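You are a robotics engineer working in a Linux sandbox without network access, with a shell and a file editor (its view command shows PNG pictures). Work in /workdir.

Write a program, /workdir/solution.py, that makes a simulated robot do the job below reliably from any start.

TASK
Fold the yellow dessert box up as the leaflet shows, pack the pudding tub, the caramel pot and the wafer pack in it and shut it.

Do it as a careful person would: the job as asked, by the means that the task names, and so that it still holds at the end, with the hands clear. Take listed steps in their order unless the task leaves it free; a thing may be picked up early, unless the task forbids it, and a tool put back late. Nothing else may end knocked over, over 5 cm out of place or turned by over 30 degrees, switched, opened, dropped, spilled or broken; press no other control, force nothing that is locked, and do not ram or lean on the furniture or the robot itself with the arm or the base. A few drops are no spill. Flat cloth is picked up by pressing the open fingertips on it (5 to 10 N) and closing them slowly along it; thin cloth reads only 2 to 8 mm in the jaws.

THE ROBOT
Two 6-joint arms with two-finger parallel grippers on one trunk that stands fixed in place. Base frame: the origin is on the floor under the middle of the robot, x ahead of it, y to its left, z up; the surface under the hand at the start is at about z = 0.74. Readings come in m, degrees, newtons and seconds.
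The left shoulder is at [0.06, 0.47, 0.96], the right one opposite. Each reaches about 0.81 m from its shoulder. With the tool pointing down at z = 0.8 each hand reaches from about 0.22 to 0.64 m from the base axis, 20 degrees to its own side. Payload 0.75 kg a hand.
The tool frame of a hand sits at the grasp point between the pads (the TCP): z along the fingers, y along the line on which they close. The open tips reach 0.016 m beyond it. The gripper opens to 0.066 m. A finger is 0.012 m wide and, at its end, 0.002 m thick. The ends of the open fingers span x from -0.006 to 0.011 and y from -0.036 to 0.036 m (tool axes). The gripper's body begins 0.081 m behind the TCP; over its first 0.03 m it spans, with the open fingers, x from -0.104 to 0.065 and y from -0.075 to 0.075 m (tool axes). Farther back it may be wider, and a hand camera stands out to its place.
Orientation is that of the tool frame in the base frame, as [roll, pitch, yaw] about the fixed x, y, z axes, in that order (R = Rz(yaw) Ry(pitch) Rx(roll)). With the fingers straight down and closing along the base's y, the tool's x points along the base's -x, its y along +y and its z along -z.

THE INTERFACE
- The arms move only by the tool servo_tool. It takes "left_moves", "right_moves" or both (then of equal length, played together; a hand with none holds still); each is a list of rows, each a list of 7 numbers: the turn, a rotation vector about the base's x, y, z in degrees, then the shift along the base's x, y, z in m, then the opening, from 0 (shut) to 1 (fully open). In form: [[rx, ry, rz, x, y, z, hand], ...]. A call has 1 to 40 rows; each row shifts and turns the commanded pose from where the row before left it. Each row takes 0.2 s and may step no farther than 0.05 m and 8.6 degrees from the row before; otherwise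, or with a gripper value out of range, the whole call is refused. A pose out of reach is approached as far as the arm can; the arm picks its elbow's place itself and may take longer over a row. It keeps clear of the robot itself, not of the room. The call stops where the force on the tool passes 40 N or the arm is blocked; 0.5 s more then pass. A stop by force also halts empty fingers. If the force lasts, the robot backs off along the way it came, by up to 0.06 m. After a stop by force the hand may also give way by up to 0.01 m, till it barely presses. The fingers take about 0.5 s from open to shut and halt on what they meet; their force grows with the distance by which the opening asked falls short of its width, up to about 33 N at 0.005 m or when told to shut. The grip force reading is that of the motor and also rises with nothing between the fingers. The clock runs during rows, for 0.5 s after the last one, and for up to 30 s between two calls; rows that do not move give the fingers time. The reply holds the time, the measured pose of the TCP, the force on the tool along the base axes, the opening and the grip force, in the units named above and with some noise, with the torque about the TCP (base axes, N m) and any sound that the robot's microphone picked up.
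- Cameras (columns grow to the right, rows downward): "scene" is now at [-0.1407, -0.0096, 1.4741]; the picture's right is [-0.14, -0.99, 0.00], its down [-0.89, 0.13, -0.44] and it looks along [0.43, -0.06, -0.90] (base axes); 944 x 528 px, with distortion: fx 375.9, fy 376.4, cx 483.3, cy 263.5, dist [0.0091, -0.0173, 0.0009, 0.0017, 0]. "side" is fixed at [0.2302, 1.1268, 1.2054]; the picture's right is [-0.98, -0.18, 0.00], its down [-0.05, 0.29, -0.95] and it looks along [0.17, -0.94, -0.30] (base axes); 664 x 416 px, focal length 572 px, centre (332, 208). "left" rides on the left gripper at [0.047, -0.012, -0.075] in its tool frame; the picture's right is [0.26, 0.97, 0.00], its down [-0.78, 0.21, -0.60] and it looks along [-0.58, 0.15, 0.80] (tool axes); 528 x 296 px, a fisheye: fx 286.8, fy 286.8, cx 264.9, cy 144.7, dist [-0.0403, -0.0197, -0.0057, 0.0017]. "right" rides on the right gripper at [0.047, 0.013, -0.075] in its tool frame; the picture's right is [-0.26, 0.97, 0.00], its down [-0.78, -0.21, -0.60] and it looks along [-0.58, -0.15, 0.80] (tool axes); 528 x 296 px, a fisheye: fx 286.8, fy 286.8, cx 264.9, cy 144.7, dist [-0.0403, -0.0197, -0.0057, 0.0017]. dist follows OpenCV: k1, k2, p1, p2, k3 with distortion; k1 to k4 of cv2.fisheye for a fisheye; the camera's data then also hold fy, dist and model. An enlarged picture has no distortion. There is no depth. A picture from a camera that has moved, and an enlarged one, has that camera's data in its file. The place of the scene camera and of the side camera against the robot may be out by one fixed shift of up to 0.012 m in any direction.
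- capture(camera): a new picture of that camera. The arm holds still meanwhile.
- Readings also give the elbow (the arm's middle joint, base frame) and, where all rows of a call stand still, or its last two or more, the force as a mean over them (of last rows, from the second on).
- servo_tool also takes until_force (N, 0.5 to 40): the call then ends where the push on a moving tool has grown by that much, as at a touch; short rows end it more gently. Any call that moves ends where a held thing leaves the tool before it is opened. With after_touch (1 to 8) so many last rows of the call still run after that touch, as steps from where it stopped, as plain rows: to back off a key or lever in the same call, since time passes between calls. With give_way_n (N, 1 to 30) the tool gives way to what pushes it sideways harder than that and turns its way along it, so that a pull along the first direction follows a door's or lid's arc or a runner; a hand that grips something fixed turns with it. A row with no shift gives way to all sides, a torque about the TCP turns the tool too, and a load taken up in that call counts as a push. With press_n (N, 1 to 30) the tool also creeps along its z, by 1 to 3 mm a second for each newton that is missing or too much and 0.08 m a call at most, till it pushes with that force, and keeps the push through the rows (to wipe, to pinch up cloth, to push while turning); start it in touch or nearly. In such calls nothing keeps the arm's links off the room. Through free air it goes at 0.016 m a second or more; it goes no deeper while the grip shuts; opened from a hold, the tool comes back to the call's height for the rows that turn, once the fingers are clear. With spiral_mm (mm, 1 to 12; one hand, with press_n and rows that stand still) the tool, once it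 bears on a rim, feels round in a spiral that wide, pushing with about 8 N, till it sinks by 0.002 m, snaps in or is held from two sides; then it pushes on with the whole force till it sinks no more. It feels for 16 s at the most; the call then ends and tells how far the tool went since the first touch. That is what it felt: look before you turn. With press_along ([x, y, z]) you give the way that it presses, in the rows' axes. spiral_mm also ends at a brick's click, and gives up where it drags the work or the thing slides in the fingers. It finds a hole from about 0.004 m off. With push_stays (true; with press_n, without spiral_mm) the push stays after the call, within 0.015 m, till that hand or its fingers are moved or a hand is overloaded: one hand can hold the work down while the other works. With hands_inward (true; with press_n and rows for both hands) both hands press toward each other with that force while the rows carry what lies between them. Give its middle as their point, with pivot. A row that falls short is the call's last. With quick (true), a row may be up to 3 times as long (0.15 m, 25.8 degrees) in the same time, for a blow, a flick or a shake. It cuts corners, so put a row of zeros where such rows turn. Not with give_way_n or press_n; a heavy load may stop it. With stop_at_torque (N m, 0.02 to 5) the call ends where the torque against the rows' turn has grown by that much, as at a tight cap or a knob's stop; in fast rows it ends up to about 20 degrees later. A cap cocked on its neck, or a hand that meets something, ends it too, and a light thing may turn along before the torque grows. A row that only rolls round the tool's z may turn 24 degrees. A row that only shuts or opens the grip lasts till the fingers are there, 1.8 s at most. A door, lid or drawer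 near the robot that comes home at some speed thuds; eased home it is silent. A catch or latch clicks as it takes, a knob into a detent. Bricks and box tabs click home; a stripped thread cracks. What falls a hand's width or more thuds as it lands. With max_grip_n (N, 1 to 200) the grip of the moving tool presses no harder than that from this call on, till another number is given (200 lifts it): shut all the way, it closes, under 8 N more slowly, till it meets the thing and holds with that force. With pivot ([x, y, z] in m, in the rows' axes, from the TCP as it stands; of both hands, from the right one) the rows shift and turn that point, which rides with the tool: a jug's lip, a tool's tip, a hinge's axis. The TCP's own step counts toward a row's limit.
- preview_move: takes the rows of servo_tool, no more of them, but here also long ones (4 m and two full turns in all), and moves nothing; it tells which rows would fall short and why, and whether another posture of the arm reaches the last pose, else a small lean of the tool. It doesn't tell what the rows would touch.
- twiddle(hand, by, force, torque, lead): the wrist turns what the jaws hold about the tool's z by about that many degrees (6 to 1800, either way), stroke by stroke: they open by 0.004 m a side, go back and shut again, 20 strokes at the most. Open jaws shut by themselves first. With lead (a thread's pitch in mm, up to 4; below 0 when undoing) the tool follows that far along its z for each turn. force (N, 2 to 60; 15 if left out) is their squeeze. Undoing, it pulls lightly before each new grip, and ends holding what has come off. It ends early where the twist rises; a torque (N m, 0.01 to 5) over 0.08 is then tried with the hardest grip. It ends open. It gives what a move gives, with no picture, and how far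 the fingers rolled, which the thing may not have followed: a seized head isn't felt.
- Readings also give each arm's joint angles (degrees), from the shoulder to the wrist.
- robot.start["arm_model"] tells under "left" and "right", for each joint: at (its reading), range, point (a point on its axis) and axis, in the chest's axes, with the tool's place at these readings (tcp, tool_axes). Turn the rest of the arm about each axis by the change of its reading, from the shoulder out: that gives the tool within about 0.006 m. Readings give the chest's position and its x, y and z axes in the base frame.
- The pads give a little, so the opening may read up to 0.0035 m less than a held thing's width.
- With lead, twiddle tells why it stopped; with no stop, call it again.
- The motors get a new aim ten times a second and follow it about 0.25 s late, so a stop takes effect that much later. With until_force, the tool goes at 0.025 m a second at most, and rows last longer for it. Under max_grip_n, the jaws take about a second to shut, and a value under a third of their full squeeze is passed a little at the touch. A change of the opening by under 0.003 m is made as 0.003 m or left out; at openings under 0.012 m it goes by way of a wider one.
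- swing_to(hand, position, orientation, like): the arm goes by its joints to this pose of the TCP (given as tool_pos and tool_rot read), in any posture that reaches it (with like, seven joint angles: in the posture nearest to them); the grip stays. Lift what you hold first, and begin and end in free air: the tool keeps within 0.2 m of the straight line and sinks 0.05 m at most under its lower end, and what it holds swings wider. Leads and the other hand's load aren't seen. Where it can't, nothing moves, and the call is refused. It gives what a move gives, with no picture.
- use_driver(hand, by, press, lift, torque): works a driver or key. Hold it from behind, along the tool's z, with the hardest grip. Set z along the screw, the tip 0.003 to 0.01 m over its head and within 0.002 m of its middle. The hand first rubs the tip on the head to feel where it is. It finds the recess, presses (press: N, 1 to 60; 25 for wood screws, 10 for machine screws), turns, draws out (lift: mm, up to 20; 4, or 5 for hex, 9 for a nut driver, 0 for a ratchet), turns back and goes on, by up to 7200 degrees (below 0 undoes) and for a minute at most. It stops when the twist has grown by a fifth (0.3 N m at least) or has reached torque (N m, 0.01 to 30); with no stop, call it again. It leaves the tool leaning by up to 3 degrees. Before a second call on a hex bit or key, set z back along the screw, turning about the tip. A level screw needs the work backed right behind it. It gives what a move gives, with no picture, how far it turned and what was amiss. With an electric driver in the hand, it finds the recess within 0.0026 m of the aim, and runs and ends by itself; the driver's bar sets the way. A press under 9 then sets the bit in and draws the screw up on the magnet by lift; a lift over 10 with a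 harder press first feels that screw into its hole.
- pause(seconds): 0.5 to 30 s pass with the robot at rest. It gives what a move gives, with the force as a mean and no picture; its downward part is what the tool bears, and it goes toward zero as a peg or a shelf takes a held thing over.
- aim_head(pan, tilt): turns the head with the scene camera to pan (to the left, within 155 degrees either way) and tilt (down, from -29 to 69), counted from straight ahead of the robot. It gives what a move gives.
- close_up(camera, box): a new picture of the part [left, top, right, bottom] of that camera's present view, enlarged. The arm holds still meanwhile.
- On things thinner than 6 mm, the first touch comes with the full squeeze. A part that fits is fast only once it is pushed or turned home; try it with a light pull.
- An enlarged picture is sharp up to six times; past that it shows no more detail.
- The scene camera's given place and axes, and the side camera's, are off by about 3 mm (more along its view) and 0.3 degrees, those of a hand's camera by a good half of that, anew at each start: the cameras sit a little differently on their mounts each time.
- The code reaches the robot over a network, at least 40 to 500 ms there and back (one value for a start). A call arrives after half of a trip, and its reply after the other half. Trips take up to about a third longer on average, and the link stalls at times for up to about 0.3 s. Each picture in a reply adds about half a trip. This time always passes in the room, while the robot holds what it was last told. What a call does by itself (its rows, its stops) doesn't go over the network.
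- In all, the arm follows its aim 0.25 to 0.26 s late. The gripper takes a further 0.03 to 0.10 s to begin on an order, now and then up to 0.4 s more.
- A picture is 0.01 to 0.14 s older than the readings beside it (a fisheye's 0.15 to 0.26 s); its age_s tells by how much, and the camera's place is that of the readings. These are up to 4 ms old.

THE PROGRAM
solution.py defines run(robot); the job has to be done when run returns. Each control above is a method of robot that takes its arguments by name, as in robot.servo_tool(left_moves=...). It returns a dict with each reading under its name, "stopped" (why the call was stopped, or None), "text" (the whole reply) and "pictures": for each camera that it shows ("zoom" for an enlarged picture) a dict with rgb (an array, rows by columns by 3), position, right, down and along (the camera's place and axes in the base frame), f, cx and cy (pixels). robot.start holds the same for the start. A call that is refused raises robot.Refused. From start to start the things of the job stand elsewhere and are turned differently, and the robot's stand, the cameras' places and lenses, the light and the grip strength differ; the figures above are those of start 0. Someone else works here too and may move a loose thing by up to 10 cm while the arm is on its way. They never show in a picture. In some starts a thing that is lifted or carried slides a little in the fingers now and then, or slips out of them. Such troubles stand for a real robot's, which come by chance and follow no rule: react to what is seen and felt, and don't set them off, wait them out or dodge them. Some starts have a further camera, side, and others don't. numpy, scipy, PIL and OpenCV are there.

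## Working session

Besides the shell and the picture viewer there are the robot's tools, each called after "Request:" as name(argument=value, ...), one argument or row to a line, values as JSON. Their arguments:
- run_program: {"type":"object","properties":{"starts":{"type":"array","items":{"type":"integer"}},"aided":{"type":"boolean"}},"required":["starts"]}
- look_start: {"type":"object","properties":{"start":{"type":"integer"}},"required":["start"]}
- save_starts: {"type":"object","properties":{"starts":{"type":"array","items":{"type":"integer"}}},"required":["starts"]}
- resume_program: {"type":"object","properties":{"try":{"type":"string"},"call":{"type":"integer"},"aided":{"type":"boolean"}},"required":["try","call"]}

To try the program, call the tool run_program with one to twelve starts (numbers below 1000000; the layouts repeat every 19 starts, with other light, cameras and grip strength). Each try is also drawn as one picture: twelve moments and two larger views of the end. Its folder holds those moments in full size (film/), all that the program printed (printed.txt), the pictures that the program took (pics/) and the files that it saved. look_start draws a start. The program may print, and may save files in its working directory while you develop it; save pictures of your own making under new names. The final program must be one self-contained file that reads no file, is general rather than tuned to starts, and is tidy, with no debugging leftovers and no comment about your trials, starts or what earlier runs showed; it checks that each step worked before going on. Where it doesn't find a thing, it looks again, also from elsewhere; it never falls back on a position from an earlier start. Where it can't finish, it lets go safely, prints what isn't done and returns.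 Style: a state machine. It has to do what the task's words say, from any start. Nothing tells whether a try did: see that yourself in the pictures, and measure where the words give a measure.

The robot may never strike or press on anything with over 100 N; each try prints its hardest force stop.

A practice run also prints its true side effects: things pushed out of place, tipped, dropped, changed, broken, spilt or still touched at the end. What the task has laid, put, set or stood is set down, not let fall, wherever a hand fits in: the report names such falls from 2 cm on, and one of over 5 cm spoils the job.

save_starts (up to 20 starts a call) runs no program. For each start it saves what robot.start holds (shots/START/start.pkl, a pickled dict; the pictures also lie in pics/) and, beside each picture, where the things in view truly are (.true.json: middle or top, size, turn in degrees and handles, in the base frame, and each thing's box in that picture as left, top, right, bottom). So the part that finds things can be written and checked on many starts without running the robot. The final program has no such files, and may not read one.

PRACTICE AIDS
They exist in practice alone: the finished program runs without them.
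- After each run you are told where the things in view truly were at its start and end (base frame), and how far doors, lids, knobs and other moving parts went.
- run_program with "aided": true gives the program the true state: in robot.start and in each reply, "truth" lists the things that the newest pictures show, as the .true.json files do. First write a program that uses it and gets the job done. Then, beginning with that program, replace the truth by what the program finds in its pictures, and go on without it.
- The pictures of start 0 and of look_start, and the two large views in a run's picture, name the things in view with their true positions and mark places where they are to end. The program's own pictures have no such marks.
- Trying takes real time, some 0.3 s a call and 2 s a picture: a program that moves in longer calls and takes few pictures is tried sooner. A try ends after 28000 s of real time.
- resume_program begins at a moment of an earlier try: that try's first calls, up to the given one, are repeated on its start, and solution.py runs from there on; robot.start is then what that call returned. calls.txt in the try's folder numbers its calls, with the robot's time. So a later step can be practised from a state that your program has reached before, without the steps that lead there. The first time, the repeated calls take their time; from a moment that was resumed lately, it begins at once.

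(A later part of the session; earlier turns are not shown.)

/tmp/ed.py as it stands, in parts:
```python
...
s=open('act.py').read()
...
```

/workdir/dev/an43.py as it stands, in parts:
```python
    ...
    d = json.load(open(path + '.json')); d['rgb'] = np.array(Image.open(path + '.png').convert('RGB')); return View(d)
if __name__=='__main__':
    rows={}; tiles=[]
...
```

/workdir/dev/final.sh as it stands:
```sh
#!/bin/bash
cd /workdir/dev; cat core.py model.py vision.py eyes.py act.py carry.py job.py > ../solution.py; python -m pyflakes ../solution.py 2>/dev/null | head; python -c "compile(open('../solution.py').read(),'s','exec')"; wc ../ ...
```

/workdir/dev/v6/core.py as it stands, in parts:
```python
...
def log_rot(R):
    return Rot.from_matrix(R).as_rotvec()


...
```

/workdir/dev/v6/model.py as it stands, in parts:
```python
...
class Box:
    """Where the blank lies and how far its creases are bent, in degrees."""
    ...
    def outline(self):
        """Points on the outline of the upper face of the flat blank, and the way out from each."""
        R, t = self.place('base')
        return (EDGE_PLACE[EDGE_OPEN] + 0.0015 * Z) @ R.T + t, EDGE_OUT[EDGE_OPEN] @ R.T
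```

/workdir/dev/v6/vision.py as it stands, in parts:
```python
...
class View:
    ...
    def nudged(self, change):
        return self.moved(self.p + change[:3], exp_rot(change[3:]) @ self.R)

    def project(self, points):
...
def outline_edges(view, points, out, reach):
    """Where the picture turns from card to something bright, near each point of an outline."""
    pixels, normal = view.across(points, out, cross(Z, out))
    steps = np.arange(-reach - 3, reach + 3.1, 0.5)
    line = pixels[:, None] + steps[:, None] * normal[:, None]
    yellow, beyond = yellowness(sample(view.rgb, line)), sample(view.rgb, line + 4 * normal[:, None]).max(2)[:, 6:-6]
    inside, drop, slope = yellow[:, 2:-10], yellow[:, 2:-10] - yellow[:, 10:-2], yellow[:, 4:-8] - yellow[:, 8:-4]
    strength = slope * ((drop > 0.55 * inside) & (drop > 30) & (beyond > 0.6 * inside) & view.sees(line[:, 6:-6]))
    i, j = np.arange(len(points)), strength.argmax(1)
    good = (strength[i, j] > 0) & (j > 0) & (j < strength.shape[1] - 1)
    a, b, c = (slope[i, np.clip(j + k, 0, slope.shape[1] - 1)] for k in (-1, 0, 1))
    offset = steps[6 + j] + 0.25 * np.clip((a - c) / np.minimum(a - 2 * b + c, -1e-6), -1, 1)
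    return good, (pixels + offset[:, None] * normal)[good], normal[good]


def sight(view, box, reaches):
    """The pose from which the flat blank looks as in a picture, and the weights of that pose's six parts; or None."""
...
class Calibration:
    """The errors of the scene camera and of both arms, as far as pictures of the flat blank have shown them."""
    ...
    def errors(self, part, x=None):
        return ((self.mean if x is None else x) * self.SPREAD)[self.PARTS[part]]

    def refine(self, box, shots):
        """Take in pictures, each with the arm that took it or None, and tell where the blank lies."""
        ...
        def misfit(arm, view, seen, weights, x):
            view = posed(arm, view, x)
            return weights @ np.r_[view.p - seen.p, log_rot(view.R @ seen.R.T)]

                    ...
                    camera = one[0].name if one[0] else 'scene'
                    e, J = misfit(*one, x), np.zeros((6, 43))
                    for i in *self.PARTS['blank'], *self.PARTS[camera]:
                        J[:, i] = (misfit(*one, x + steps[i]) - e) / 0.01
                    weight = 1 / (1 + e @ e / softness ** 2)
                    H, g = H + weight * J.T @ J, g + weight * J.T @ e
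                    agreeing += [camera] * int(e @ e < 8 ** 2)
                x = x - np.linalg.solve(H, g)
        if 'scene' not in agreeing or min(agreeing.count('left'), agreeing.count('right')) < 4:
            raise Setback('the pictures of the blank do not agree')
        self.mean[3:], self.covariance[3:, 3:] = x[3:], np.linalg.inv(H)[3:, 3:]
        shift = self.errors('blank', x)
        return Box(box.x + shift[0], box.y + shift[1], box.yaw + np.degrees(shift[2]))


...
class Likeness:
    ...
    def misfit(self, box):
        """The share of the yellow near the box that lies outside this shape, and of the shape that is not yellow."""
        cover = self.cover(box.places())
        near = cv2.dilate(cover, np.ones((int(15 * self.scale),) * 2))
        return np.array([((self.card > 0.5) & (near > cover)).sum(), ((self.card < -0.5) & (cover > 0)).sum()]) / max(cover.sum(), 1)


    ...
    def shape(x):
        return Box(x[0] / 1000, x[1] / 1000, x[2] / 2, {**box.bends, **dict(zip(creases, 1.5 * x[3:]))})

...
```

Request:
run_program(
  starts=[206,211,200,203,209,192],
  aided=true,
)

```text
start 206: the program ran to its end; ended at 338 s after 157 calls; force stops 0; side effects: none; picture: runs/108_start206/film.png
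truly, at the start (base frame, m): yellow dessert box middle [0.441, -0.11, 0.757], turned 180.0 degrees; pudding tub middle [0.354, 0.209, 0.772], turned 73.0 degrees; yellow dessert box inside top [0.441, -0.112, 0.759], turned 180.0 degrees; caramel pot middle [0.569, 0.117, 0.772], turned -13.0 degrees; wafer pack middle [0.552, 0.214, 0.772], turned 165.0 degrees; yellow dessert box right side middle [0.325, -0.109, 0.757], turned to 0.0 degrees (shut 90.0, open 0.0); yellow dessert box right back ear middle [0.325, -0.2, 0.757], turned to 0.0 degrees (shut 90.0, open 0.0); yellow dessert box right front ear middle [0.326, -0.017, 0.757], turned to -0.0 degrees (shut 90.0, open 0.0); white prep board middle [0.441, -0.112, 0.748], turned -90.0 degrees; yellow dessert box back wall middle [0.441, -0.201, 0.757], turned to -0.0 degrees (shut 90.0, open 0.0); yellow dessert box front wall middle [0.441, -0.019, 0.757], turned to -0.0 degrees (shut 90.0, open 0.0); yellow dessert box wall top middle [0.441, 0.008, 0.757], turned to -0.0 degrees (shut 90.0, open 0.0); yellow dessert box right lid wing middle [0.335, -0.289, 0.757], turned to 0.0 degrees (shut 90.0, open 0.0); yellow dessert box inner wall middle [0.442, 0.035, 0.757], turned to 0.0 degrees (shut 90.0, open 0.0); yellow dessert box lid middle [0.44, -0.286, 0.757], turned to 0.0 degrees (shut 90.0, open 0.0); yellow dessert box left side middle [0.557, -0.11, 0.757], turned to 0.0 degrees (shut 90.0, open 0.0)
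truly, at the end (base frame, m): yellow dessert box middle [0.407, -0.074, 0.757], turned -179.0 degrees; pudding tub middle [0.357, 0.233, 0.772], turned 72.0 degrees; yellow dessert box inside top [0.407, -0.075, 0.759], turned -179.0 degrees; caramel pot middle [0.517, 0.223, 0.772], turned -12.0 degrees; wafer pack middle [0.549, 0.343, 0.756], turned 166.0 degrees; yellow dessert box lid flap middle [0.41, -0.331, 0.757], turned to 0.0 degrees (shut 90.0, open 0.0); yellow dessert box right lid wing middle [0.304, -0.254, 0.757], turned to 0.0 degrees (shut 90.0, open 0.0); yellow dessert box lid middle [0.409, -0.25, 0.757], turned to -0.0 degrees (shut 90.0, open 0.0); yellow dessert box left lid wing middle [0.514, -0.252, 0.757], turned to 0.0 degrees (shut 90.0, open 0.0); yellow dessert box right back ear middle [0.293, -0.165, 0.758], turned to 0.1 degrees (shut 90.0, open 0.0); yellow dessert box back wall middle [0.408, -0.164, 0.757], turned to -0.0 degrees (shut 90.0, open 0.0); yellow dessert box left back ear middle [0.524, -0.163, 0.758], turned to 0.0 degrees (shut 90.0, open 0.0); white prep board middle [0.441, -0.112, 0.748], turned -90.0 degrees; yellow dessert box right side middle [0.292, -0.075, 0.758], turned to 0.0 degrees (shut 90.0, open 0.0); yellow dessert box inner wall middle [0.406, 0.072, 0.758], turned to 0.0 degrees (shut 90.0, open 0.0)
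truly, parts that move: yellow dessert box right side turns from 90 (shut) to 0 (open) degrees: 0 at the start, 0 to 0 on the way, 0 at the end; yellow dessert box right back ear turns from 90 (shut) to 0 (open) degrees: 0 at the start, 0 to 0.1 on the way, 0.1 at the end; yellow dessert box right front ear turns from 90 (shut) to 0 (open) degrees: -0 at the start, -0 to -0 on the way, 0 at the end; yellow dessert box back wall turns from 90 (shut) to 0 (open) degrees: -0 at the start, -0 to -0 on the way, -0 at the end; yellow dessert box front wall turns from 90 (shut) to 0 (open) degrees: -0 at the start, -0 to -0 on the way, 0 at the end; yellow dessert box wall top turns from 90 (shut) to 0 (open) degrees: -0 at the start, -0 to -0 on the way, 0 at the end; yellow dessert box right lid wing turns from 90 (shut) to 0 (open) degrees: 0 at the start, 0 to 0 on the way, 0 at the end; yellow dessert box inner wall turns from 90 (shut) to 0 (open) degrees: 0 at the start, 0 to 0 on the way, 0 at the end
clear_space: the caramel pot is no longer where it was
Not done: calibrate again and all that follows (calibration).
calibrate_again 157 {'clear space': 4, 'slide the blank over the edge': 2}

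start 211: the program ran to its end; ended at 296 s after 147 calls; force stops 0; side effects: none; picture: runs/108_start211/film.png
truly, at the start (base frame, m): yellow dessert box middle [0.442, -0.164, 0.757], turned 180.0 degrees; pudding tub middle [0.337, 0.179, 0.772], turned -54.0 degrees; yellow dessert box inside top [0.442, -0.165, 0.759], turned 180.0 degrees; caramel pot middle [0.503, 0.067, 0.772], turned -61.0 degrees; wafer pack middle [0.466, 0.203, 0.772], turned 122.0 degrees; yellow dessert box right side middle [0.327, -0.163, 0.757], turned to 0.0 degrees (shut 90.0, open 0.0); yellow dessert box right front ear middle [0.327, -0.071, 0.757], turned to -0.0 degrees (shut 90.0, open 0.0); yellow dessert box right back ear middle [0.327, -0.254, 0.757], turned to 0.0 degrees (shut 90.0, open 0.0); yellow dessert box front wall middle [0.442, -0.073, 0.757], turned to -0.0 degrees (shut 90.0, open 0.0); yellow dessert box wall top middle [0.442, -0.045, 0.757], turned to -0.0 degrees (shut 90.0, open 0.0); white prep board middle [0.442, -0.165, 0.748], turned -90.0 degrees; yellow dessert box inner wall middle [0.443, -0.019, 0.757], turned to 0.0 degrees (shut 90.0, open 0.0); yellow dessert box back wall middle [0.442, -0.254, 0.757], turned to -0.0 degrees (shut 90.0, open 0.0); yellow dessert box right lid wing middle [0.337, -0.343, 0.757], turned to 0.0 degrees (shut 90.0, open 0.0); yellow dessert box lid middle [0.442, -0.34, 0.757], turned to 0.0 degrees (shut 90.0, open 0.0); yellow dessert box left side middle [0.558, -0.164, 0.757], turned to 0.0 degrees (shut 90.0, open 0.0)
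truly, at the end (base frame, m): yellow dessert box middle [0.406, -0.073, 0.757], turned 180.0 degrees; pudding tub middle [0.341, 0.299, 0.756], turned -54.0 degrees; yellow dessert box inside top [0.406, -0.074, 0.759], turned 180.0 degrees; caramel pot middle [0.563, 0.288, 0.756], turned -61.0 degrees; wafer pack middle [0.462, 0.29, 0.756], turned 122.0 degrees; yellow dessert box lid flap middle [0.404, -0.33, 0.757], turned to 0.0 degrees (shut 90.0, open 0.0); yellow dessert box right lid wing middle [0.3, -0.251, 0.758], turned to 0.0 degrees (shut 90.0, open 0.0); yellow dessert box lid middle [0.404, -0.249, 0.757], turned to -0.0 degrees (shut 90.0, open 0.0); yellow dessert box left lid wing middle [0.509, -0.252, 0.757], turned to 0.0 degrees (shut 90.0, open 0.0); yellow dessert box right back ear middle [0.29, -0.162, 0.758], turned to 0.0 degrees (shut 90.0, open 0.0); yellow dessert box back wall middle [0.405, -0.163, 0.757], turned to -0.0 degrees (shut 90.0, open 0.0); white prep board middle [0.442, -0.165, 0.748], turned -90.0 degrees; yellow dessert box left back ear middle [0.52, -0.164, 0.758], turned to 0.0 degrees (shut 90.0, open 0.0); yellow dessert box right side middle [0.29, -0.072, 0.758], turned to 0.0 degrees (shut 90.0, open 0.0); yellow dessert box inner wall middle [0.407, 0.073, 0.758], turned to 0.0 degrees (shut 90.0, open 0.0)
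truly, parts that move: yellow dessert box right side turns from 90 (shut) to 0 (open) degrees: 0 at the start, 0 to 0 on the way, 0 at the end; yellow dessert box right front ear turns from 90 (shut) to 0 (open) degrees: -0 at the start, -0 to -0 on the way, 0 at the end; yellow dessert box right back ear turns from 90 (shut) to 0 (open) degrees: 0 at the start, 0 to 0 on the way, 0 at the end; yellow dessert box front wall turns from 90 (shut) to 0 (open) degrees: -0 at the start, -0 to -0 on the way, 0 at the end; yellow dessert box wall top turns from 90 (shut) to 0 (open) degrees: -0 at the start, -0 to -0 on the way, 0 at the end; yellow dessert box inner wall turns from 90 (shut) to 0 (open) degrees: 0 at the start, 0 to 0 on the way, 0 at the end; yellow dessert box back wall turns from 90 (shut) to 0 (open) degrees: -0 at the start, -0 to -0 on the way, -0 at the end; yellow dessert box right lid wing turns from 90 (shut) to 0 (open) degrees: 0 at the start, 0 to 0 on the way, 0 at the end
clear_space: the pudding tub is no longer where it was
Not done: calibrate again and all that follows (calibration).
calibrate_again 147 {'clear space': 4, 'slide the blank over the edge': 2}

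start 200: the program ran to its end; ended at 335 s after 141 calls; force stops 0; side effects: none; picture: runs/108_start200/film.png
truly, at the start (base frame, m): yellow dessert box middle [0.432, -0.169, 0.757], turned -179.0 degrees; pudding tub middle [0.414, 0.085, 0.772], turned 39.0 degrees; yellow dessert box inside top [0.432, -0.171, 0.759], turned -179.0 degrees; caramel pot middle [0.585, 0.138, 0.772], turned -140.0 degrees; wafer pack middle [0.466, 0.186, 0.772], turned 133.0 degrees; yellow dessert box right side middle [0.316, -0.17, 0.757], turned to 0.0 degrees (shut 90.0, open 0.0); yellow dessert box inner wall middle [0.43, -0.024, 0.757], turned to 0.0 degrees (shut 90.0, open 0.0); yellow dessert box right back ear middle [0.317, -0.261, 0.757], turned to 0.0 degrees (shut 90.0, open 0.0); yellow dessert box right front ear middle [0.315, -0.078, 0.757], turned to -0.0 degrees (shut 90.0, open 0.0); yellow dessert box wall top middle [0.431, -0.051, 0.757], turned to -0.0 degrees (shut 90.0, open 0.0); white prep board middle [0.432, -0.171, 0.748], turned -89.0 degrees; yellow dessert box back wall middle [0.433, -0.26, 0.757], turned to -0.0 degrees (shut 90.0, open 0.0); yellow dessert box front wall middle [0.431, -0.078, 0.757], turned to -0.0 degrees (shut 90.0, open 0.0); yellow dessert box right lid wing middle [0.329, -0.349, 0.757], turned to 0.0 degrees (shut 90.0, open 0.0); yellow dessert box lid middle [0.434, -0.345, 0.757], turned to 0.0 degrees (shut 90.0, open 0.0); yellow dessert box left side middle [0.547, -0.168, 0.757], turned to 0.0 degrees (shut 90.0, open 0.0)
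truly, at the end (base frame, m): yellow dessert box middle [0.472, -0.151, 0.757], turned 179.0 degrees; pudding tub middle [0.351, 0.287, 0.756], turned 38.0 degrees; yellow dessert box inside top [0.472, -0.153, 0.759], turned 179.0 degrees; caramel pot middle [0.564, 0.293, 0.756], turned -140.0 degrees; wafer pack middle [0.462, 0.292, 0.756], turned 132.0 degrees; yellow dessert box right lid wing middle [0.363, -0.328, 0.758], turned to 0.0 degrees (shut 90.0, open 0.0); yellow dessert box lid flap middle [0.467, -0.408, 0.757], turned to 0.0 degrees (shut 90.0, open 0.0); yellow dessert box lid middle [0.468, -0.327, 0.757], turned to 0.0 degrees (shut 90.0, open 0.0); yellow dessert box right back ear middle [0.354, -0.239, 0.758], turned to 0.1 degrees (shut 90.0, open 0.0); yellow dessert box back wall middle [0.47, -0.242, 0.757], turned to -0.0 degrees (shut 90.0, open 0.0); yellow dessert box left lid wing middle [0.573, -0.332, 0.757], turned to 0.0 degrees (shut 90.0, open 0.0); yellow dessert box right side middle [0.356, -0.149, 0.758], turned to 0.1 degrees (shut 90.0, open 0.0); white prep board middle [0.432, -0.171, 0.748], turned -89.0 degrees; yellow dessert box left back ear middle [0.585, -0.244, 0.758], turned to 0.0 degrees (shut 90.0, open 0.0); yellow dessert box right front ear middle [0.358, -0.057, 0.758], turned to 0.0 degrees (shut 90.0, open 0.0); yellow dessert box left side middle [0.587, -0.153, 0.758], turned to 0.0 degrees (shut 90.0, open 0.0)
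truly, parts that move: yellow dessert box right side turns from 90 (shut) to 0 (open) degrees: 0 at the start, 0 to 0.1 on the way, 0.1 at the end; yellow dessert box inner wall turns from 90 (shut) to 0 (open) degrees: 0 at the start, 0 to 0 on the way, 0 at the end; yellow dessert box right back ear turns from 90 (shut) to 0 (open) degrees: 0 at the start, 0 to 0.1 on the way, 0.1 at the end; yellow dessert box right front ear turns from 90 (shut) to 0 (open) degrees: -0 at the start, -0 to -0 on the way, 0 at the end; yellow dessert box wall top turns from 90 (shut) to 0 (open) degrees: -0 at the start, -0 to -0 on the way, 0 at the end; yellow dessert box back wall turns from 90 (shut) to 0 (open) degrees: -0 at the start, -0 to -0 on the way, -0 at the end; yellow dessert box front wall turns from 90 (shut) to 0 (open) degrees: -0 at the start, -0 to -0 on the way, 0 at the end; yellow dessert box right lid wing turns from 90 (shut) to 0 (open) degrees: 0 at the start, 0 to 0 on the way, 0 at the end
The box is folded, packed and shut.
done 141 {'clear space': 3}

start 203: the program ran to its end; ended at 319 s after 154 calls; force stops 0; side effects: none; picture: runs/108_start203/film.png
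truly, at the start (base frame, m): yellow dessert box middle [0.45, -0.278, 0.757], turned 180.0 degrees; pudding tub middle [0.402, 0.113, 0.772], turned -178.0 degrees; yellow dessert box inside top [0.45, -0.28, 0.759], turned 180.0 degrees; caramel pot middle [0.507, 0.073, 0.772], turned -94.0 degrees; wafer pack middle [0.548, 0.0, 0.772], turned -50.0 degrees; white prep board middle [0.45, -0.28, 0.748], turned -90.0 degrees; yellow dessert box right side middle [0.334, -0.278, 0.757], turned to 0.0 degrees (shut 90.0, open 0.0); yellow dessert box front wall middle [0.45, -0.188, 0.757], turned to -0.0 degrees (shut 90.0, open 0.0); yellow dessert box back wall middle [0.45, -0.369, 0.757], turned to -0.0 degrees (shut 90.0, open 0.0); yellow dessert box wall top middle [0.45, -0.16, 0.757], turned to -0.0 degrees (shut 90.0, open 0.0); yellow dessert box right back ear middle [0.335, -0.369, 0.757], turned to 0.0 degrees (shut 90.0, open 0.0); yellow dessert box right front ear middle [0.334, -0.186, 0.757], turned to -0.0 degrees (shut 90.0, open 0.0); yellow dessert box inner wall middle [0.45, -0.133, 0.757], turned to 0.0 degrees (shut 90.0, open 0.0); yellow dessert box left side middle [0.566, -0.278, 0.757], turned to 0.0 degrees (shut 90.0, open 0.0); yellow dessert box left back ear middle [0.565, -0.369, 0.757], turned to 0.0 degrees (shut 90.0, open 0.0); yellow dessert box left front ear middle [0.566, -0.186, 0.757], turned to -0.0 degrees (shut 90.0, open 0.0)
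truly, at the end (base frame, m): yellow dessert box middle [0.405, -0.076, 0.757], turned 178.0 degrees; pudding tub middle [0.403, 0.23, 0.756], turned -177.0 degrees; yellow dessert box inside top [0.405, -0.078, 0.759], turned 178.0 degrees; caramel pot middle [0.503, 0.219, 0.756], turned -94.0 degrees; wafer pack middle [0.293, 0.276, 0.756], turned -107.0 degrees; yellow dessert box lid flap middle [0.397, -0.333, 0.757], turned to 0.0 degrees (shut 90.0, open 0.0); yellow dessert box right lid wing middle [0.295, -0.252, 0.758], turned to 0.0 degrees (shut 90.0, open 0.0); yellow dessert box lid middle [0.399, -0.253, 0.757], turned to -0.0 degrees (shut 90.0, open 0.0); white prep board middle [0.45, -0.28, 0.748], turned -90.0 degrees; yellow dessert box left lid wing middle [0.504, -0.259, 0.758], turned to 0.0 degrees (shut 90.0, open 0.0); yellow dessert box right back ear middle [0.287, -0.163, 0.758], turned to 0.1 degrees (shut 90.0, open 0.0); yellow dessert box back wall middle [0.402, -0.167, 0.757], turned to 0.0 degrees (shut 90.0, open 0.0); yellow dessert box left back ear middle [0.518, -0.17, 0.758], turned to 0.1 degrees (shut 90.0, open 0.0); yellow dessert box right side middle [0.29, -0.073, 0.758], turned to 0.0 degrees (shut 90.0, open 0.0); yellow dessert box inner wall middle [0.41, 0.069, 0.758], turned to 0.0 degrees (shut 90.0, open 0.0)
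truly, parts that move: yellow dessert box right side turns from 90 (shut) to 0 (open) degrees: 0 at the start, 0 to 0 on the way, 0 at the end; yellow dessert box front wall turns from 90 (shut) to 0 (open) degrees: -0 at the start, -0 to -0 on the way, 0 at the end; yellow dessert box back wall turns from 90 (shut) to 0 (open) degrees: -0 at the start, -0 to -0 on the way, 0 at the end; yellow dessert box wall top turns from 90 (shut) to 0 (open) degrees: -0 at the start, -0 to -0 on the way, 0 at the end; yellow dessert box right back ear turns from 90 (shut) to 0 (open) degrees: 0 at the start, 0 to 0.1 on the way, 0.1 at the end; yellow dessert box right front ear turns from 90 (shut) to 0 (open) degrees: -0 at the start, -0 to -0 on the way, 0 at the end; yellow dessert box inner wall turns from 90 (shut) to 0 (open) degrees: 0 at the start, 0 to 0 on the way, 0 at the end; yellow dessert box left side turns from 90 (shut) to 0 (open) degrees: 0 at the start, 0 to 0 on the way, 0 at the end
Not done: calibrate again and all that follows (calibration).
calibrate_again 154 {'clear space': 3, 'slide the blank over the edge': 2}

start 209: the program ran to its end; ended at 264 s after 107 calls; force stops 0; side effects: none; picture: runs/108_start209/film.png
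truly, at the start (base frame, m): yellow dessert box middle [0.397, -0.026, 0.757], turned 180.0 degrees; pudding tub middle [0.434, 0.217, 0.772], turned -55.0 degrees; yellow dessert box inside top [0.397, -0.028, 0.759], turned 180.0 degrees; caramel pot middle [0.306, 0.31, 0.772], turned 4.0 degrees; wafer pack middle [0.524, 0.146, 0.772], turned -74.0 degrees; yellow dessert box right side middle [0.281, -0.025, 0.757], turned to 0.0 degrees (shut 90.0, open 0.0); white prep board middle [0.397, -0.028, 0.748], turned -90.0 degrees; yellow dessert box back wall middle [0.396, -0.117, 0.757], turned to -0.0 degrees (shut 90.0, open 0.0); yellow dessert box right back ear middle [0.28, -0.115, 0.757], turned to 0.0 degrees (shut 90.0, open 0.0); yellow dessert box front wall middle [0.397, 0.065, 0.757], turned to -0.0 degrees (shut 90.0, open 0.0); yellow dessert box right front ear middle [0.282, 0.067, 0.757], turned to -0.0 degrees (shut 90.0, open 0.0); yellow dessert box wall top middle [0.398, 0.092, 0.757], turned to -0.0 degrees (shut 90.0, open 0.0); yellow dessert box left side middle [0.512, -0.027, 0.757], turned to 0.0 degrees (shut 90.0, open 0.0); yellow dessert box inner wall middle [0.398, 0.119, 0.757], turned to 0.0 degrees (shut 90.0, open 0.0); yellow dessert box lid middle [0.395, -0.202, 0.757], turned to 0.0 degrees (shut 90.0, open 0.0); yellow dessert box right lid wing middle [0.29, -0.204, 0.757], turned to 0.0 degrees (shut 90.0, open 0.0)
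truly, at the end (base frame, m): yellow dessert box middle [0.442, -0.121, 0.757], turned -180.0 degrees; pudding tub middle [0.434, 0.217, 0.772], turned -55.0 degrees; yellow dessert box inside top [0.442, -0.122, 0.759], turned -180.0 degrees; caramel pot middle [0.306, 0.31, 0.772], turned 4.0 degrees; wafer pack middle [0.521, 0.245, 0.772], turned -75.0 degrees; yellow dessert box lid flap middle [0.442, -0.378, 0.757], turned to 0.0 degrees (shut 90.0, open 0.0); yellow dessert box right lid wing middle [0.337, -0.3, 0.758], turned to 0.0 degrees (shut 90.0, open 0.0); yellow dessert box lid middle [0.442, -0.297, 0.757], turned to -0.0 degrees (shut 90.0, open 0.0); yellow dessert box right back ear middle [0.327, -0.211, 0.758], turned to 0.0 degrees (shut 90.0, open 0.0); yellow dessert box back wall middle [0.442, -0.211, 0.757], turned to 0.0 degrees (shut 90.0, open 0.0); yellow dessert box left lid wing middle [0.547, -0.299, 0.757], turned to 0.0 degrees (shut 90.0, open 0.0); yellow dessert box right side middle [0.326, -0.121, 0.758], turned to 0.0 degrees (shut 90.0, open 0.0); yellow dessert box left back ear middle [0.558, -0.211, 0.758], turned to 0.0 degrees (shut 90.0, open 0.0); yellow dessert box left side middle [0.558, -0.12, 0.758], turned to 0.0 degrees (shut 90.0, open 0.0)
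truly, parts that move: yellow dessert box right side turns from 90 (shut) to 0 (open) degrees: 0 at the start, 0 to 0 on the way, 0 at the end; yellow dessert box back wall turns from 90 (shut) to 0 (open) degrees: -0 at the start, -0 to -0 on the way, 0 at the end; yellow dessert box right back ear turns from 90 (shut) to 0 (open) degrees: 0 at the start, 0 to 0 on the way, 0 at the end; yellow dessert box front wall turns from 90 (shut) to 0 (open) degrees: -0 at the start, -0 to -0 on the way, 0 at the end; yellow dessert box right front ear turns from 90 (shut) to 0 (open) degrees: -0 at the start, -0 to -0 on the way, 0 at the end; yellow dessert box wall top turns from 90 (shut) to 0 (open) degrees: -0 at the start, -0 to -0 on the way, 0 at the end; yellow dessert box left side turns from 90 (shut) to 0 (open) degrees: 0 at the start, 0 to 0 on the way, 0 at the end; yellow dessert box inner wall turns from 90 (shut) to 0 (open) degrees: 0 at the start, 0 to 0 on the way, 0 at the end
clear_space: the fingers missed the wafer pack
The box is folded, packed and shut.
done 107 {}

start 192: the program ran to its end; ended at 307 s after 143 calls; force stops 0; side effects: none; picture: runs/108_start192/film.png
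truly, at the start (base frame, m): yellow dessert box middle [0.442, -0.164, 0.757], turned 180.0 degrees; pudding tub middle [0.337, 0.179, 0.772], turned -54.0 degrees; yellow dessert box inside top [0.442, -0.165, 0.759], turned 180.0 degrees; caramel pot middle [0.503, 0.067, 0.772], turned -61.0 degrees; wafer pack middle [0.466, 0.203, 0.772], turned 122.0 degrees; yellow dessert box right front ear middle [0.327, -0.071, 0.757], turned to -0.0 degrees (shut 90.0, open 0.0); yellow dessert box right side middle [0.327, -0.163, 0.757], turned to 0.0 degrees (shut 90.0, open 0.0); yellow dessert box front wall middle [0.442, -0.073, 0.757], turned to -0.0 degrees (shut 90.0, open 0.0); yellow dessert box wall top middle [0.442, -0.045, 0.757], turned to -0.0 degrees (shut 90.0, open 0.0); yellow dessert box inner wall middle [0.443, -0.019, 0.757], turned to 0.0 degrees (shut 90.0, open 0.0); white prep board middle [0.442, -0.165, 0.748], turned -90.0 degrees; yellow dessert box right back ear middle [0.327, -0.254, 0.757], turned to 0.0 degrees (shut 90.0, open 0.0); yellow dessert box back wall middle [0.442, -0.254, 0.757], turned to -0.0 degrees (shut 90.0, open 0.0); yellow dessert box left front ear middle [0.558, -0.071, 0.757], turned to -0.0 degrees (shut 90.0, open 0.0); yellow dessert box left side middle [0.558, -0.164, 0.757], turned to 0.0 degrees (shut 90.0, open 0.0); yellow dessert box right lid wing middle [0.337, -0.343, 0.757], turned to 0.0 degrees (shut 90.0, open 0.0)
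truly, at the end (base frame, m): yellow dessert box middle [0.407, -0.082, 0.757], turned 180.0 degrees; pudding tub middle [0.333, 0.298, 0.756], turned -54.0 degrees; yellow dessert box inside top [0.407, -0.084, 0.759], turned 180.0 degrees; caramel pot middle [0.564, 0.288, 0.756], turned -61.0 degrees; wafer pack middle [0.465, 0.287, 0.756], turned 122.0 degrees; yellow dessert box lid flap middle [0.405, -0.339, 0.757], turned to 0.0 degrees (shut 90.0, open 0.0); yellow dessert box right lid wing middle [0.301, -0.26, 0.757], turned to 0.0 degrees (shut 90.0, open 0.0); yellow dessert box lid middle [0.406, -0.258, 0.757], turned to 0.0 degrees (shut 90.0, open 0.0); yellow dessert box left lid wing middle [0.51, -0.262, 0.757], turned to 0.0 degrees (shut 90.0, open 0.0); yellow dessert box right back ear middle [0.291, -0.171, 0.758], turned to 0.0 degrees (shut 90.0, open 0.0); yellow dessert box back wall middle [0.406, -0.173, 0.757], turned to -0.0 degrees (shut 90.0, open 0.0); white prep board middle [0.442, -0.165, 0.748], turned -90.0 degrees; yellow dessert box left back ear middle [0.522, -0.173, 0.758], turned to 0.0 degrees (shut 90.0, open 0.0); yellow dessert box right side middle [0.291, -0.081, 0.758], turned to 0.0 degrees (shut 90.0, open 0.0); yellow dessert box inner wall middle [0.408, 0.063, 0.758], turned to -0.0 degrees (shut 90.0, open 0.0)
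truly, parts that move: yellow dessert box right front ear turns from 90 (shut) to 0 (open) degrees: -0 at the start, -0 to -0 on the way, 0 at the end; yellow dessert box right side turns from 90 (shut) to 0 (open) degrees: 0 at the start, 0 to 0 on the way, 0 at the end; yellow dessert box front wall turns from 90 (shut) to 0 (open) degrees: -0 at the start, -0 to -0 on the way, 0 at the end; yellow dessert box wall top turns from 90 (shut) to 0 (open) degrees: -0 at the start, -0 to -0 on the way, -0 at the end; yellow dessert box inner wall turns from 90 (shut) to 0 (open) degrees: 0 at the start, 0 to 0 on the way, -0 at the end; yellow dessert box right back ear turns from 90 (shut) to 0 (open) degrees: 0 at the start, 0 to 0 on the way, 0 at the end; yellow dessert box back wall turns from 90 (shut) to 0 (open) degrees: -0 at the start, -0 to -0 on the way, -0 at the end; yellow dessert box left front ear turns from 90 (shut) to 0 (open) degrees: -0 at the start, -0 to -0 on the way, 0 at the end
The box is folded, packed and shut.
done 143 {'clear space': 3}
```

```bash
cd /workdir/dev; cat > an70.py <<'E'
import pickle,sys,numpy as np,cv2
src=''.join(open(f).read() for f in 'core.py model.py vision.py'.split())
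src=src.replace("        if 'scene' not in agreeing or","        REPORT(sights,[misfit(*o,x) for o in sights],shots,x,posed)\n        if 'scene' not in agreeing or")
exec(src)
np.set_printoptions(precision=1,suppress=True,linewidth=200)
def obj(c,d): o=c.__new__(c); o.__dict__.update(d); return o
def load(run):
    out=[]
    with open(f'../runs/{run}/cal.pkl','rb') as f:
        while True:
            try: d=pickle.load(f)
            except EOFError: return out
            arms={}
            for k,a in d['arms'].items():
                a=obj(Arm,a); a.chain=obj(Chain,a.chain); a.nominal=obj(Chain,a.nominal); arms[k]=a
            shots=[(arms.get(a),obj(View,dict(v,rgb=np.float32(cv2.imdecode(v['rgb'],1))))) for a,v in d['shots']]
            c=Calibration(); c.mean,c.covariance=d['mean'].copy(),d['cov'].copy()
            out.append((c,Box(**d['box']),shots))
def REPORT(sights,es,shots,x,posed):
    by={id(s[1]):np.linalg.norm(e) for s,e in zip(sights,es)}
    print('  ',' '.join((a.name[0] if a else 'S')+(f'{by[id(v)]:.1f}' if id(v) in by else '-') for a,v in shots))
    global LAST; LAST=x,posed
if __name__=='__main__':
  for run in sys.argv[1:]:
    print(run)
    for c,box,shots in load(run):
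        try: b=c.refine(box,shots); print('    ok',b.x,b.y,b.yaw)
        except Setback as e: print('    FAIL')
E
python an70.py 108_start{206,211,203,200,209,192} 2>&1 | tail -40
```

```text
108_start206
   S0.1 l2.3 l2.9 l1.8 l1.3 l1.6 l2.0 l1.4 l1.8 r2.5 r2.3 r2.5 r1.1 r2.8 r1.8 r3.3 r2.3
    ok 0.4416581922889227 -0.11402981681410275 -0.5540945619870199
   S9.0 l6.0 l2.7 l4.2 l2.8 l3.5 l2.3 l4.3 l7.4 r2.8 r2.3 r3.3 r1.8 r2.6 r2.4 r2.7 r2.9
    FAIL
108_start211
   S0.2 l3.0 l1.9 l3.5 l2.2 l2.7 l2.9 l1.2 l1.9 r1.8 r1.3 r2.9 r1.3 r2.9 r2.5 r1.3 r2.0
    ok 0.4383651569720214 -0.16505302492370466 -0.3626683613612677
   S9.6 l7.4 l3.2 l2.9 l2.0 l3.0 l2.1 l3.8 l9.0 r2.1 r4.9 r4.7 r2.4 r3.2 r2.7 r2.6 r3.1
    FAIL
108_start203
   S0.1 l1.9 l2.8 l1.4 l3.4 l3.4 l2.5 l1.7 r1.9 r1.2 r1.5 r1.8 r1.2 r2.1 r2.2 r1.8
    ok 0.4533020047360319 -0.28033688499076254 -0.10762413670373294
   S8.8 l4.2 l4.0 l4.0 l3.0 l5.1 l4.0 l3.2 l4.4 r1.9 r3.5 r3.7 r2.1 r3.2 r3.5 r3.6 r1.7
    FAIL
108_start200
   S0.2 l2.5 l1.9 l2.2 l1.2 l2.1 l1.5 l1.5 l1.6 r3.0 r2.0 r3.3 r2.2 r2.8 r1.8 r2.3 r1.8
    ok 0.4275125224170913 -0.17155207156708813 0.25597880915158666
   S0.5 l4.5 l3.4 l2.1 l4.0 l3.7 l4.3 l3.4 l2.2 r3.4 r2.0 r2.3 r2.9 r4.6 r2.9 r5.8 r2.0
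    ok 0.46661916717618435 -0.15353031121147317 -1.4191255443779052
108_start209
   S0.1 l1.9 l0.8 l2.3 l2.0 l1.7 l2.7 l0.7 l2.0 r1.6 r2.2 r3.2 r2.5 r2.5 r2.4 r3.1 r1.5
    ok 0.3970590904910193 -0.02531334156392943 -0.5534472330674084
   S1.3 l0.9 l1.0 l2.3 l3.1 l2.8 l1.4 l2.7 l1.8 r4.9 r3.3 r3.2 r2.8 r2.4 r2.4 r2.0 r2.7
    ok 0.44201935716795265 -0.12031405298284484 0.03810747310158673
108_start192
   S0.1 l2.0 l1.5 l1.3 l1.5 l1.3 l1.5 l1.3 l2.3 r3.1 r1.5 r1.8 r2.1 r3.1 r2.9 r1.8 r2.9
    ok 0.43784932823790707 -0.1627788628582112 0.0016757690224026586
   S4.3 l3.1 l3.2 l2.4 l2.3 l1.6 l1.4 l2.0 l3.2 r3.2 r1.7 r3.7 r2.2 r4.0 r2.8 r3.5 r4.9
    ok 0.4024411159989011 -0.08089190621662194 -0.23633859785174577
```

```bash
cd /workdir/dev; cat > an71.py <<'E'
from an70 import *
import an70
tiles=[]
for run in sys.argv[1:]:
    c,box,shots=load(run)[1]
    view=shots[0][1].nudged(c.errors('scene'))
    p=np.array([box.x,box.y,box.yaw])
    for reach in 20,10,5,3,3:
        pts,out=Box(*p).outline(); good,found,normal=outline_edges(view,pts,out,reach)
        f=least_squares(lambda p:((view.project(Box(*p).outline()[0][good])-found)*normal).sum(1),p,loss='cauchy',f_scale=.5,x_scale=[.001,.001,.3]); p=f.x
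    s=sight(view,Box(*p),(5,3,3))
    print(run,p.round(4).tolist(),good.sum(),len(good),'rms',np.sqrt(np.mean(f.fun**2)).round(2),'dp',(s[0].p-view.p)*1000,'dR',np.degrees(log_rot(s[0].R@view.R.T))*10)
    k=2; im=cv2.resize(np.uint8(view.rgb[...,::-1]),None,fx=k,fy=k)
    for q,n,r in zip(found,normal,f.fun):
        a=(q+.5)*k; cv2.line(im,tuple(np.int32(a)),tuple(np.int32(a-n*r*30)),(0,0,255),1); cv2.circle(im,tuple(np.int32(a)),2,(255,0,0),-1)
    tiles.append(cv2.resize(im,(1500,int(im.shape[0]*1500/im.shape[1]))))
cv2.imwrite('/tmp/m.png',np.vstack(tiles[:2]))
E
python an71.py 108_start{211,200,206,203,209,192} 2>&1 | tail
```

```text
108_start211 [0.4022, -0.0738, -0.6496] 255 273 rms 0.88 dp [5.  0.8 2.8] dR [ 0.2  3.3 -1.2]
108_start200 [0.4675, -0.1537, -1.4158] 268 273 rms 0.49 dp [0.4 0.2 0.2] dR [-0.1  0.3 -0.1]
108_start206 [0.4081, -0.0774, 0.1773] 269 273 rms 0.9 dp [4.4 0.5 2.8] dR [ 0.3  2.9 -1. ]
108_start203 [0.4088, -0.0782, -2.0276] 257 273 rms 0.87 dp [ 4.4 -0.6  2.9] dR [ 0.7  3.  -0.4]
108_start209 [0.4425, -0.1199, 0.0601] 270 273 rms 0.51 dp [0.8 0.  0.8] dR [-0.   0.7 -0. ]
108_start192 [0.4022, -0.081, -0.2666] 255 273 rms 0.74 dp [3.6 0.7 1.9] dR [ 0.1  2.3 -0.9]
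```

View /tmp/m.png

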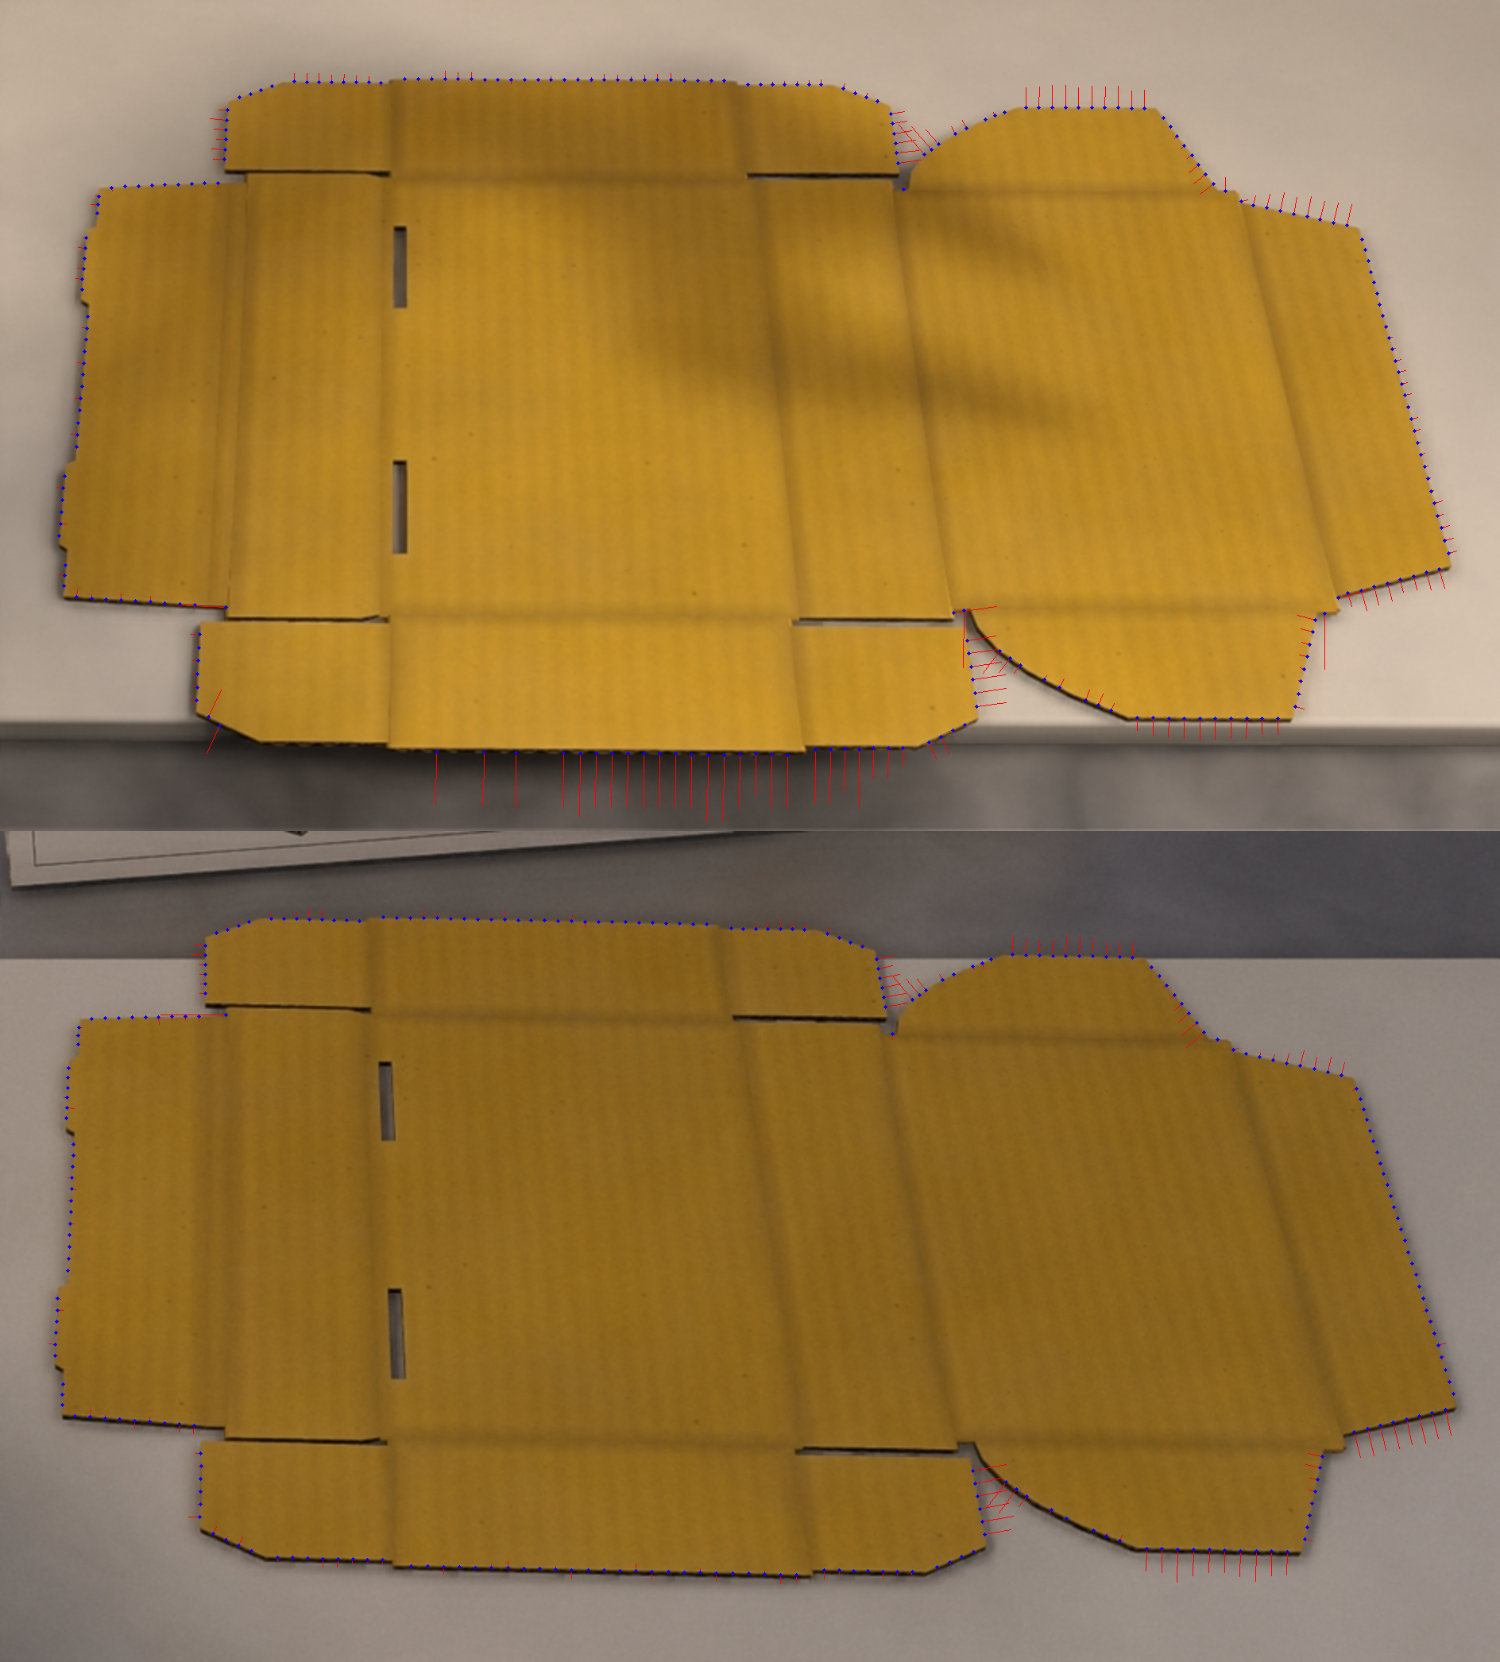

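```bash
cd /workdir/dev; PYTHONPATH=. python - <<'E'
from sub import sub
import inspect; print(inspect.getsource(sub))
E
python - <<'E'
p='/workdir/dev/vision.py'; s=open(p).read()
old="""    good = (strength[i, j] > 0) & (j > 0) & (j < strength.shape[1] - 1)
    a, b, c = (slope[i, np.clip(j + k, 0, slope.shape[1] - 1)] for k in (-1, 0, 1))
"""
new="""    a, b, c = (slope[i, np.clip(j + k, 0, slope.shape[1] - 1)] for k in (-1, 0, 1))
    good = (strength[i, j] > 0) & (b > a) & (b > c)
"""
assert old in s; open(p,'w').write(s.replace(old,new))
E
python an70.py 108_start{206,211,203,200,209,192} 2>&1 | grep -v "^    ok"; python an71.py 108_start{211,206,200,203,209,192} 2>&1 | tail
```

```text
def sub(f,a,b,n=1):
    s=open(f).read(); assert s.count(a)>=1,(f,a); s=s.replace(a,b) if n==0 else s.replace(a,b,n); open(f,'w').write(s)

108_start206
   S0.1 l2.3 l2.9 l1.9 l1.4 l1.5 l2.0 l1.4 l1.8 r2.7 r2.4 r2.1 r0.9 r2.7 r1.1 r3.2 r2.1
   S1.4 l2.7 l2.7 l4.2 l3.0 l3.5 l2.4 l4.3 l1.8 r2.8 r2.4 r3.3 r1.7 r2.4 r2.4 r2.7 r3.0
108_start211
   S0.2 l3.0 l2.0 l3.6 l2.4 l2.8 l2.9 l1.2 l2.0 r1.9 r1.3 r2.9 r1.4 r2.8 r2.5 r1.2 r2.0
   S1.7 l2.6 l2.7 l3.0 l1.2 l3.4 l2.0 l2.7 l1.8 r2.4 r4.9 r4.3 r2.4 r3.0 r2.9 r2.6 r3.0
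108_start203
   S0.1 l1.9 l2.7 l1.4 l3.3 l3.4 l2.5 l1.7 r2.0 r1.3 r1.5 r1.7 r1.3 r2.0 r2.3 r1.6
   S1.5 l4.0 l4.0 l4.0 l2.9 l5.1 l3.0 l3.5 l4.4 r1.9 r3.6 r3.9 r2.2 r3.1 r3.7 r3.5 r1.5
108_start200
   S0.2 l2.6 l2.0 l2.3 l1.2 l1.7 l1.5 l1.5 l1.5 r2.9 r2.0 r3.1 r2.2 r2.8 r1.8 r2.3 r1.6
   S0.5 l4.5 l3.4 l2.1 l4.1 l3.7 l4.2 l3.3 l2.2 r3.4 r2.0 r2.3 r2.9 r4.7 r2.9 r5.8 r2.0
108_start209
   S0.1 l1.8 l0.9 l2.4 l2.0 l1.5 l2.4 l0.6 l2.0 r1.8 r2.3 r2.9 r2.5 r2.6 r2.1 r3.0 r1.5
   S1.3 l1.0 l0.9 l2.3 l3.1 l2.8 l1.4 l2.7 l1.8 r3.2 r3.3 r3.3 r2.7 r2.4 r2.4 r1.9 r2.8
108_start192
   S0.1 l1.9 l1.6 l1.5 l1.5 l1.4 l1.6 l1.3 l2.2 r3.0 r1.5 r1.9 r2.3 r3.0 r2.9 r2.0 r2.7
   S0.7 l2.9 l3.1 l2.5 l2.2 l1.5 l1.4 l2.3 l2.9 r2.8 r1.6 r3.7 r2.3 r3.9 r3.0 r3.5 r5.0
108_start211 [0.4022, -0.0738, -0.6294] 223 273 rms 0.53 dp [ 1.5 -0.3  0.7] dR [0.1 0.9 0.1]
108_start206 [0.4081, -0.0774, 0.1911] 232 273 rms 0.65 dp [ 1.  -0.4  0.6] dR [0.2 0.7 0.1]
108_start200 [0.4675, -0.1537, -1.4154] 268 273 rms 0.49 dp [0.4 0.2 0.2] dR [-0.1  0.3 -0.1]
108_start203 [0.4089, -0.0782, -1.9978] 210 273 rms 0.54 dp [ 1.4 -0.4  0.7] dR [0.1 0.9 0.2]
108_start209 [0.4425, -0.1199, 0.0605] 267 273 rms 0.5 dp [0.8 0.  0.8] dR [-0.   0.7 -0. ]
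108_start192 [0.4023, -0.081, -0.2619] 229 273 rms 0.53 dp [0.6 0.1 0.1] dR [-0.   0.3 -0. ]
```

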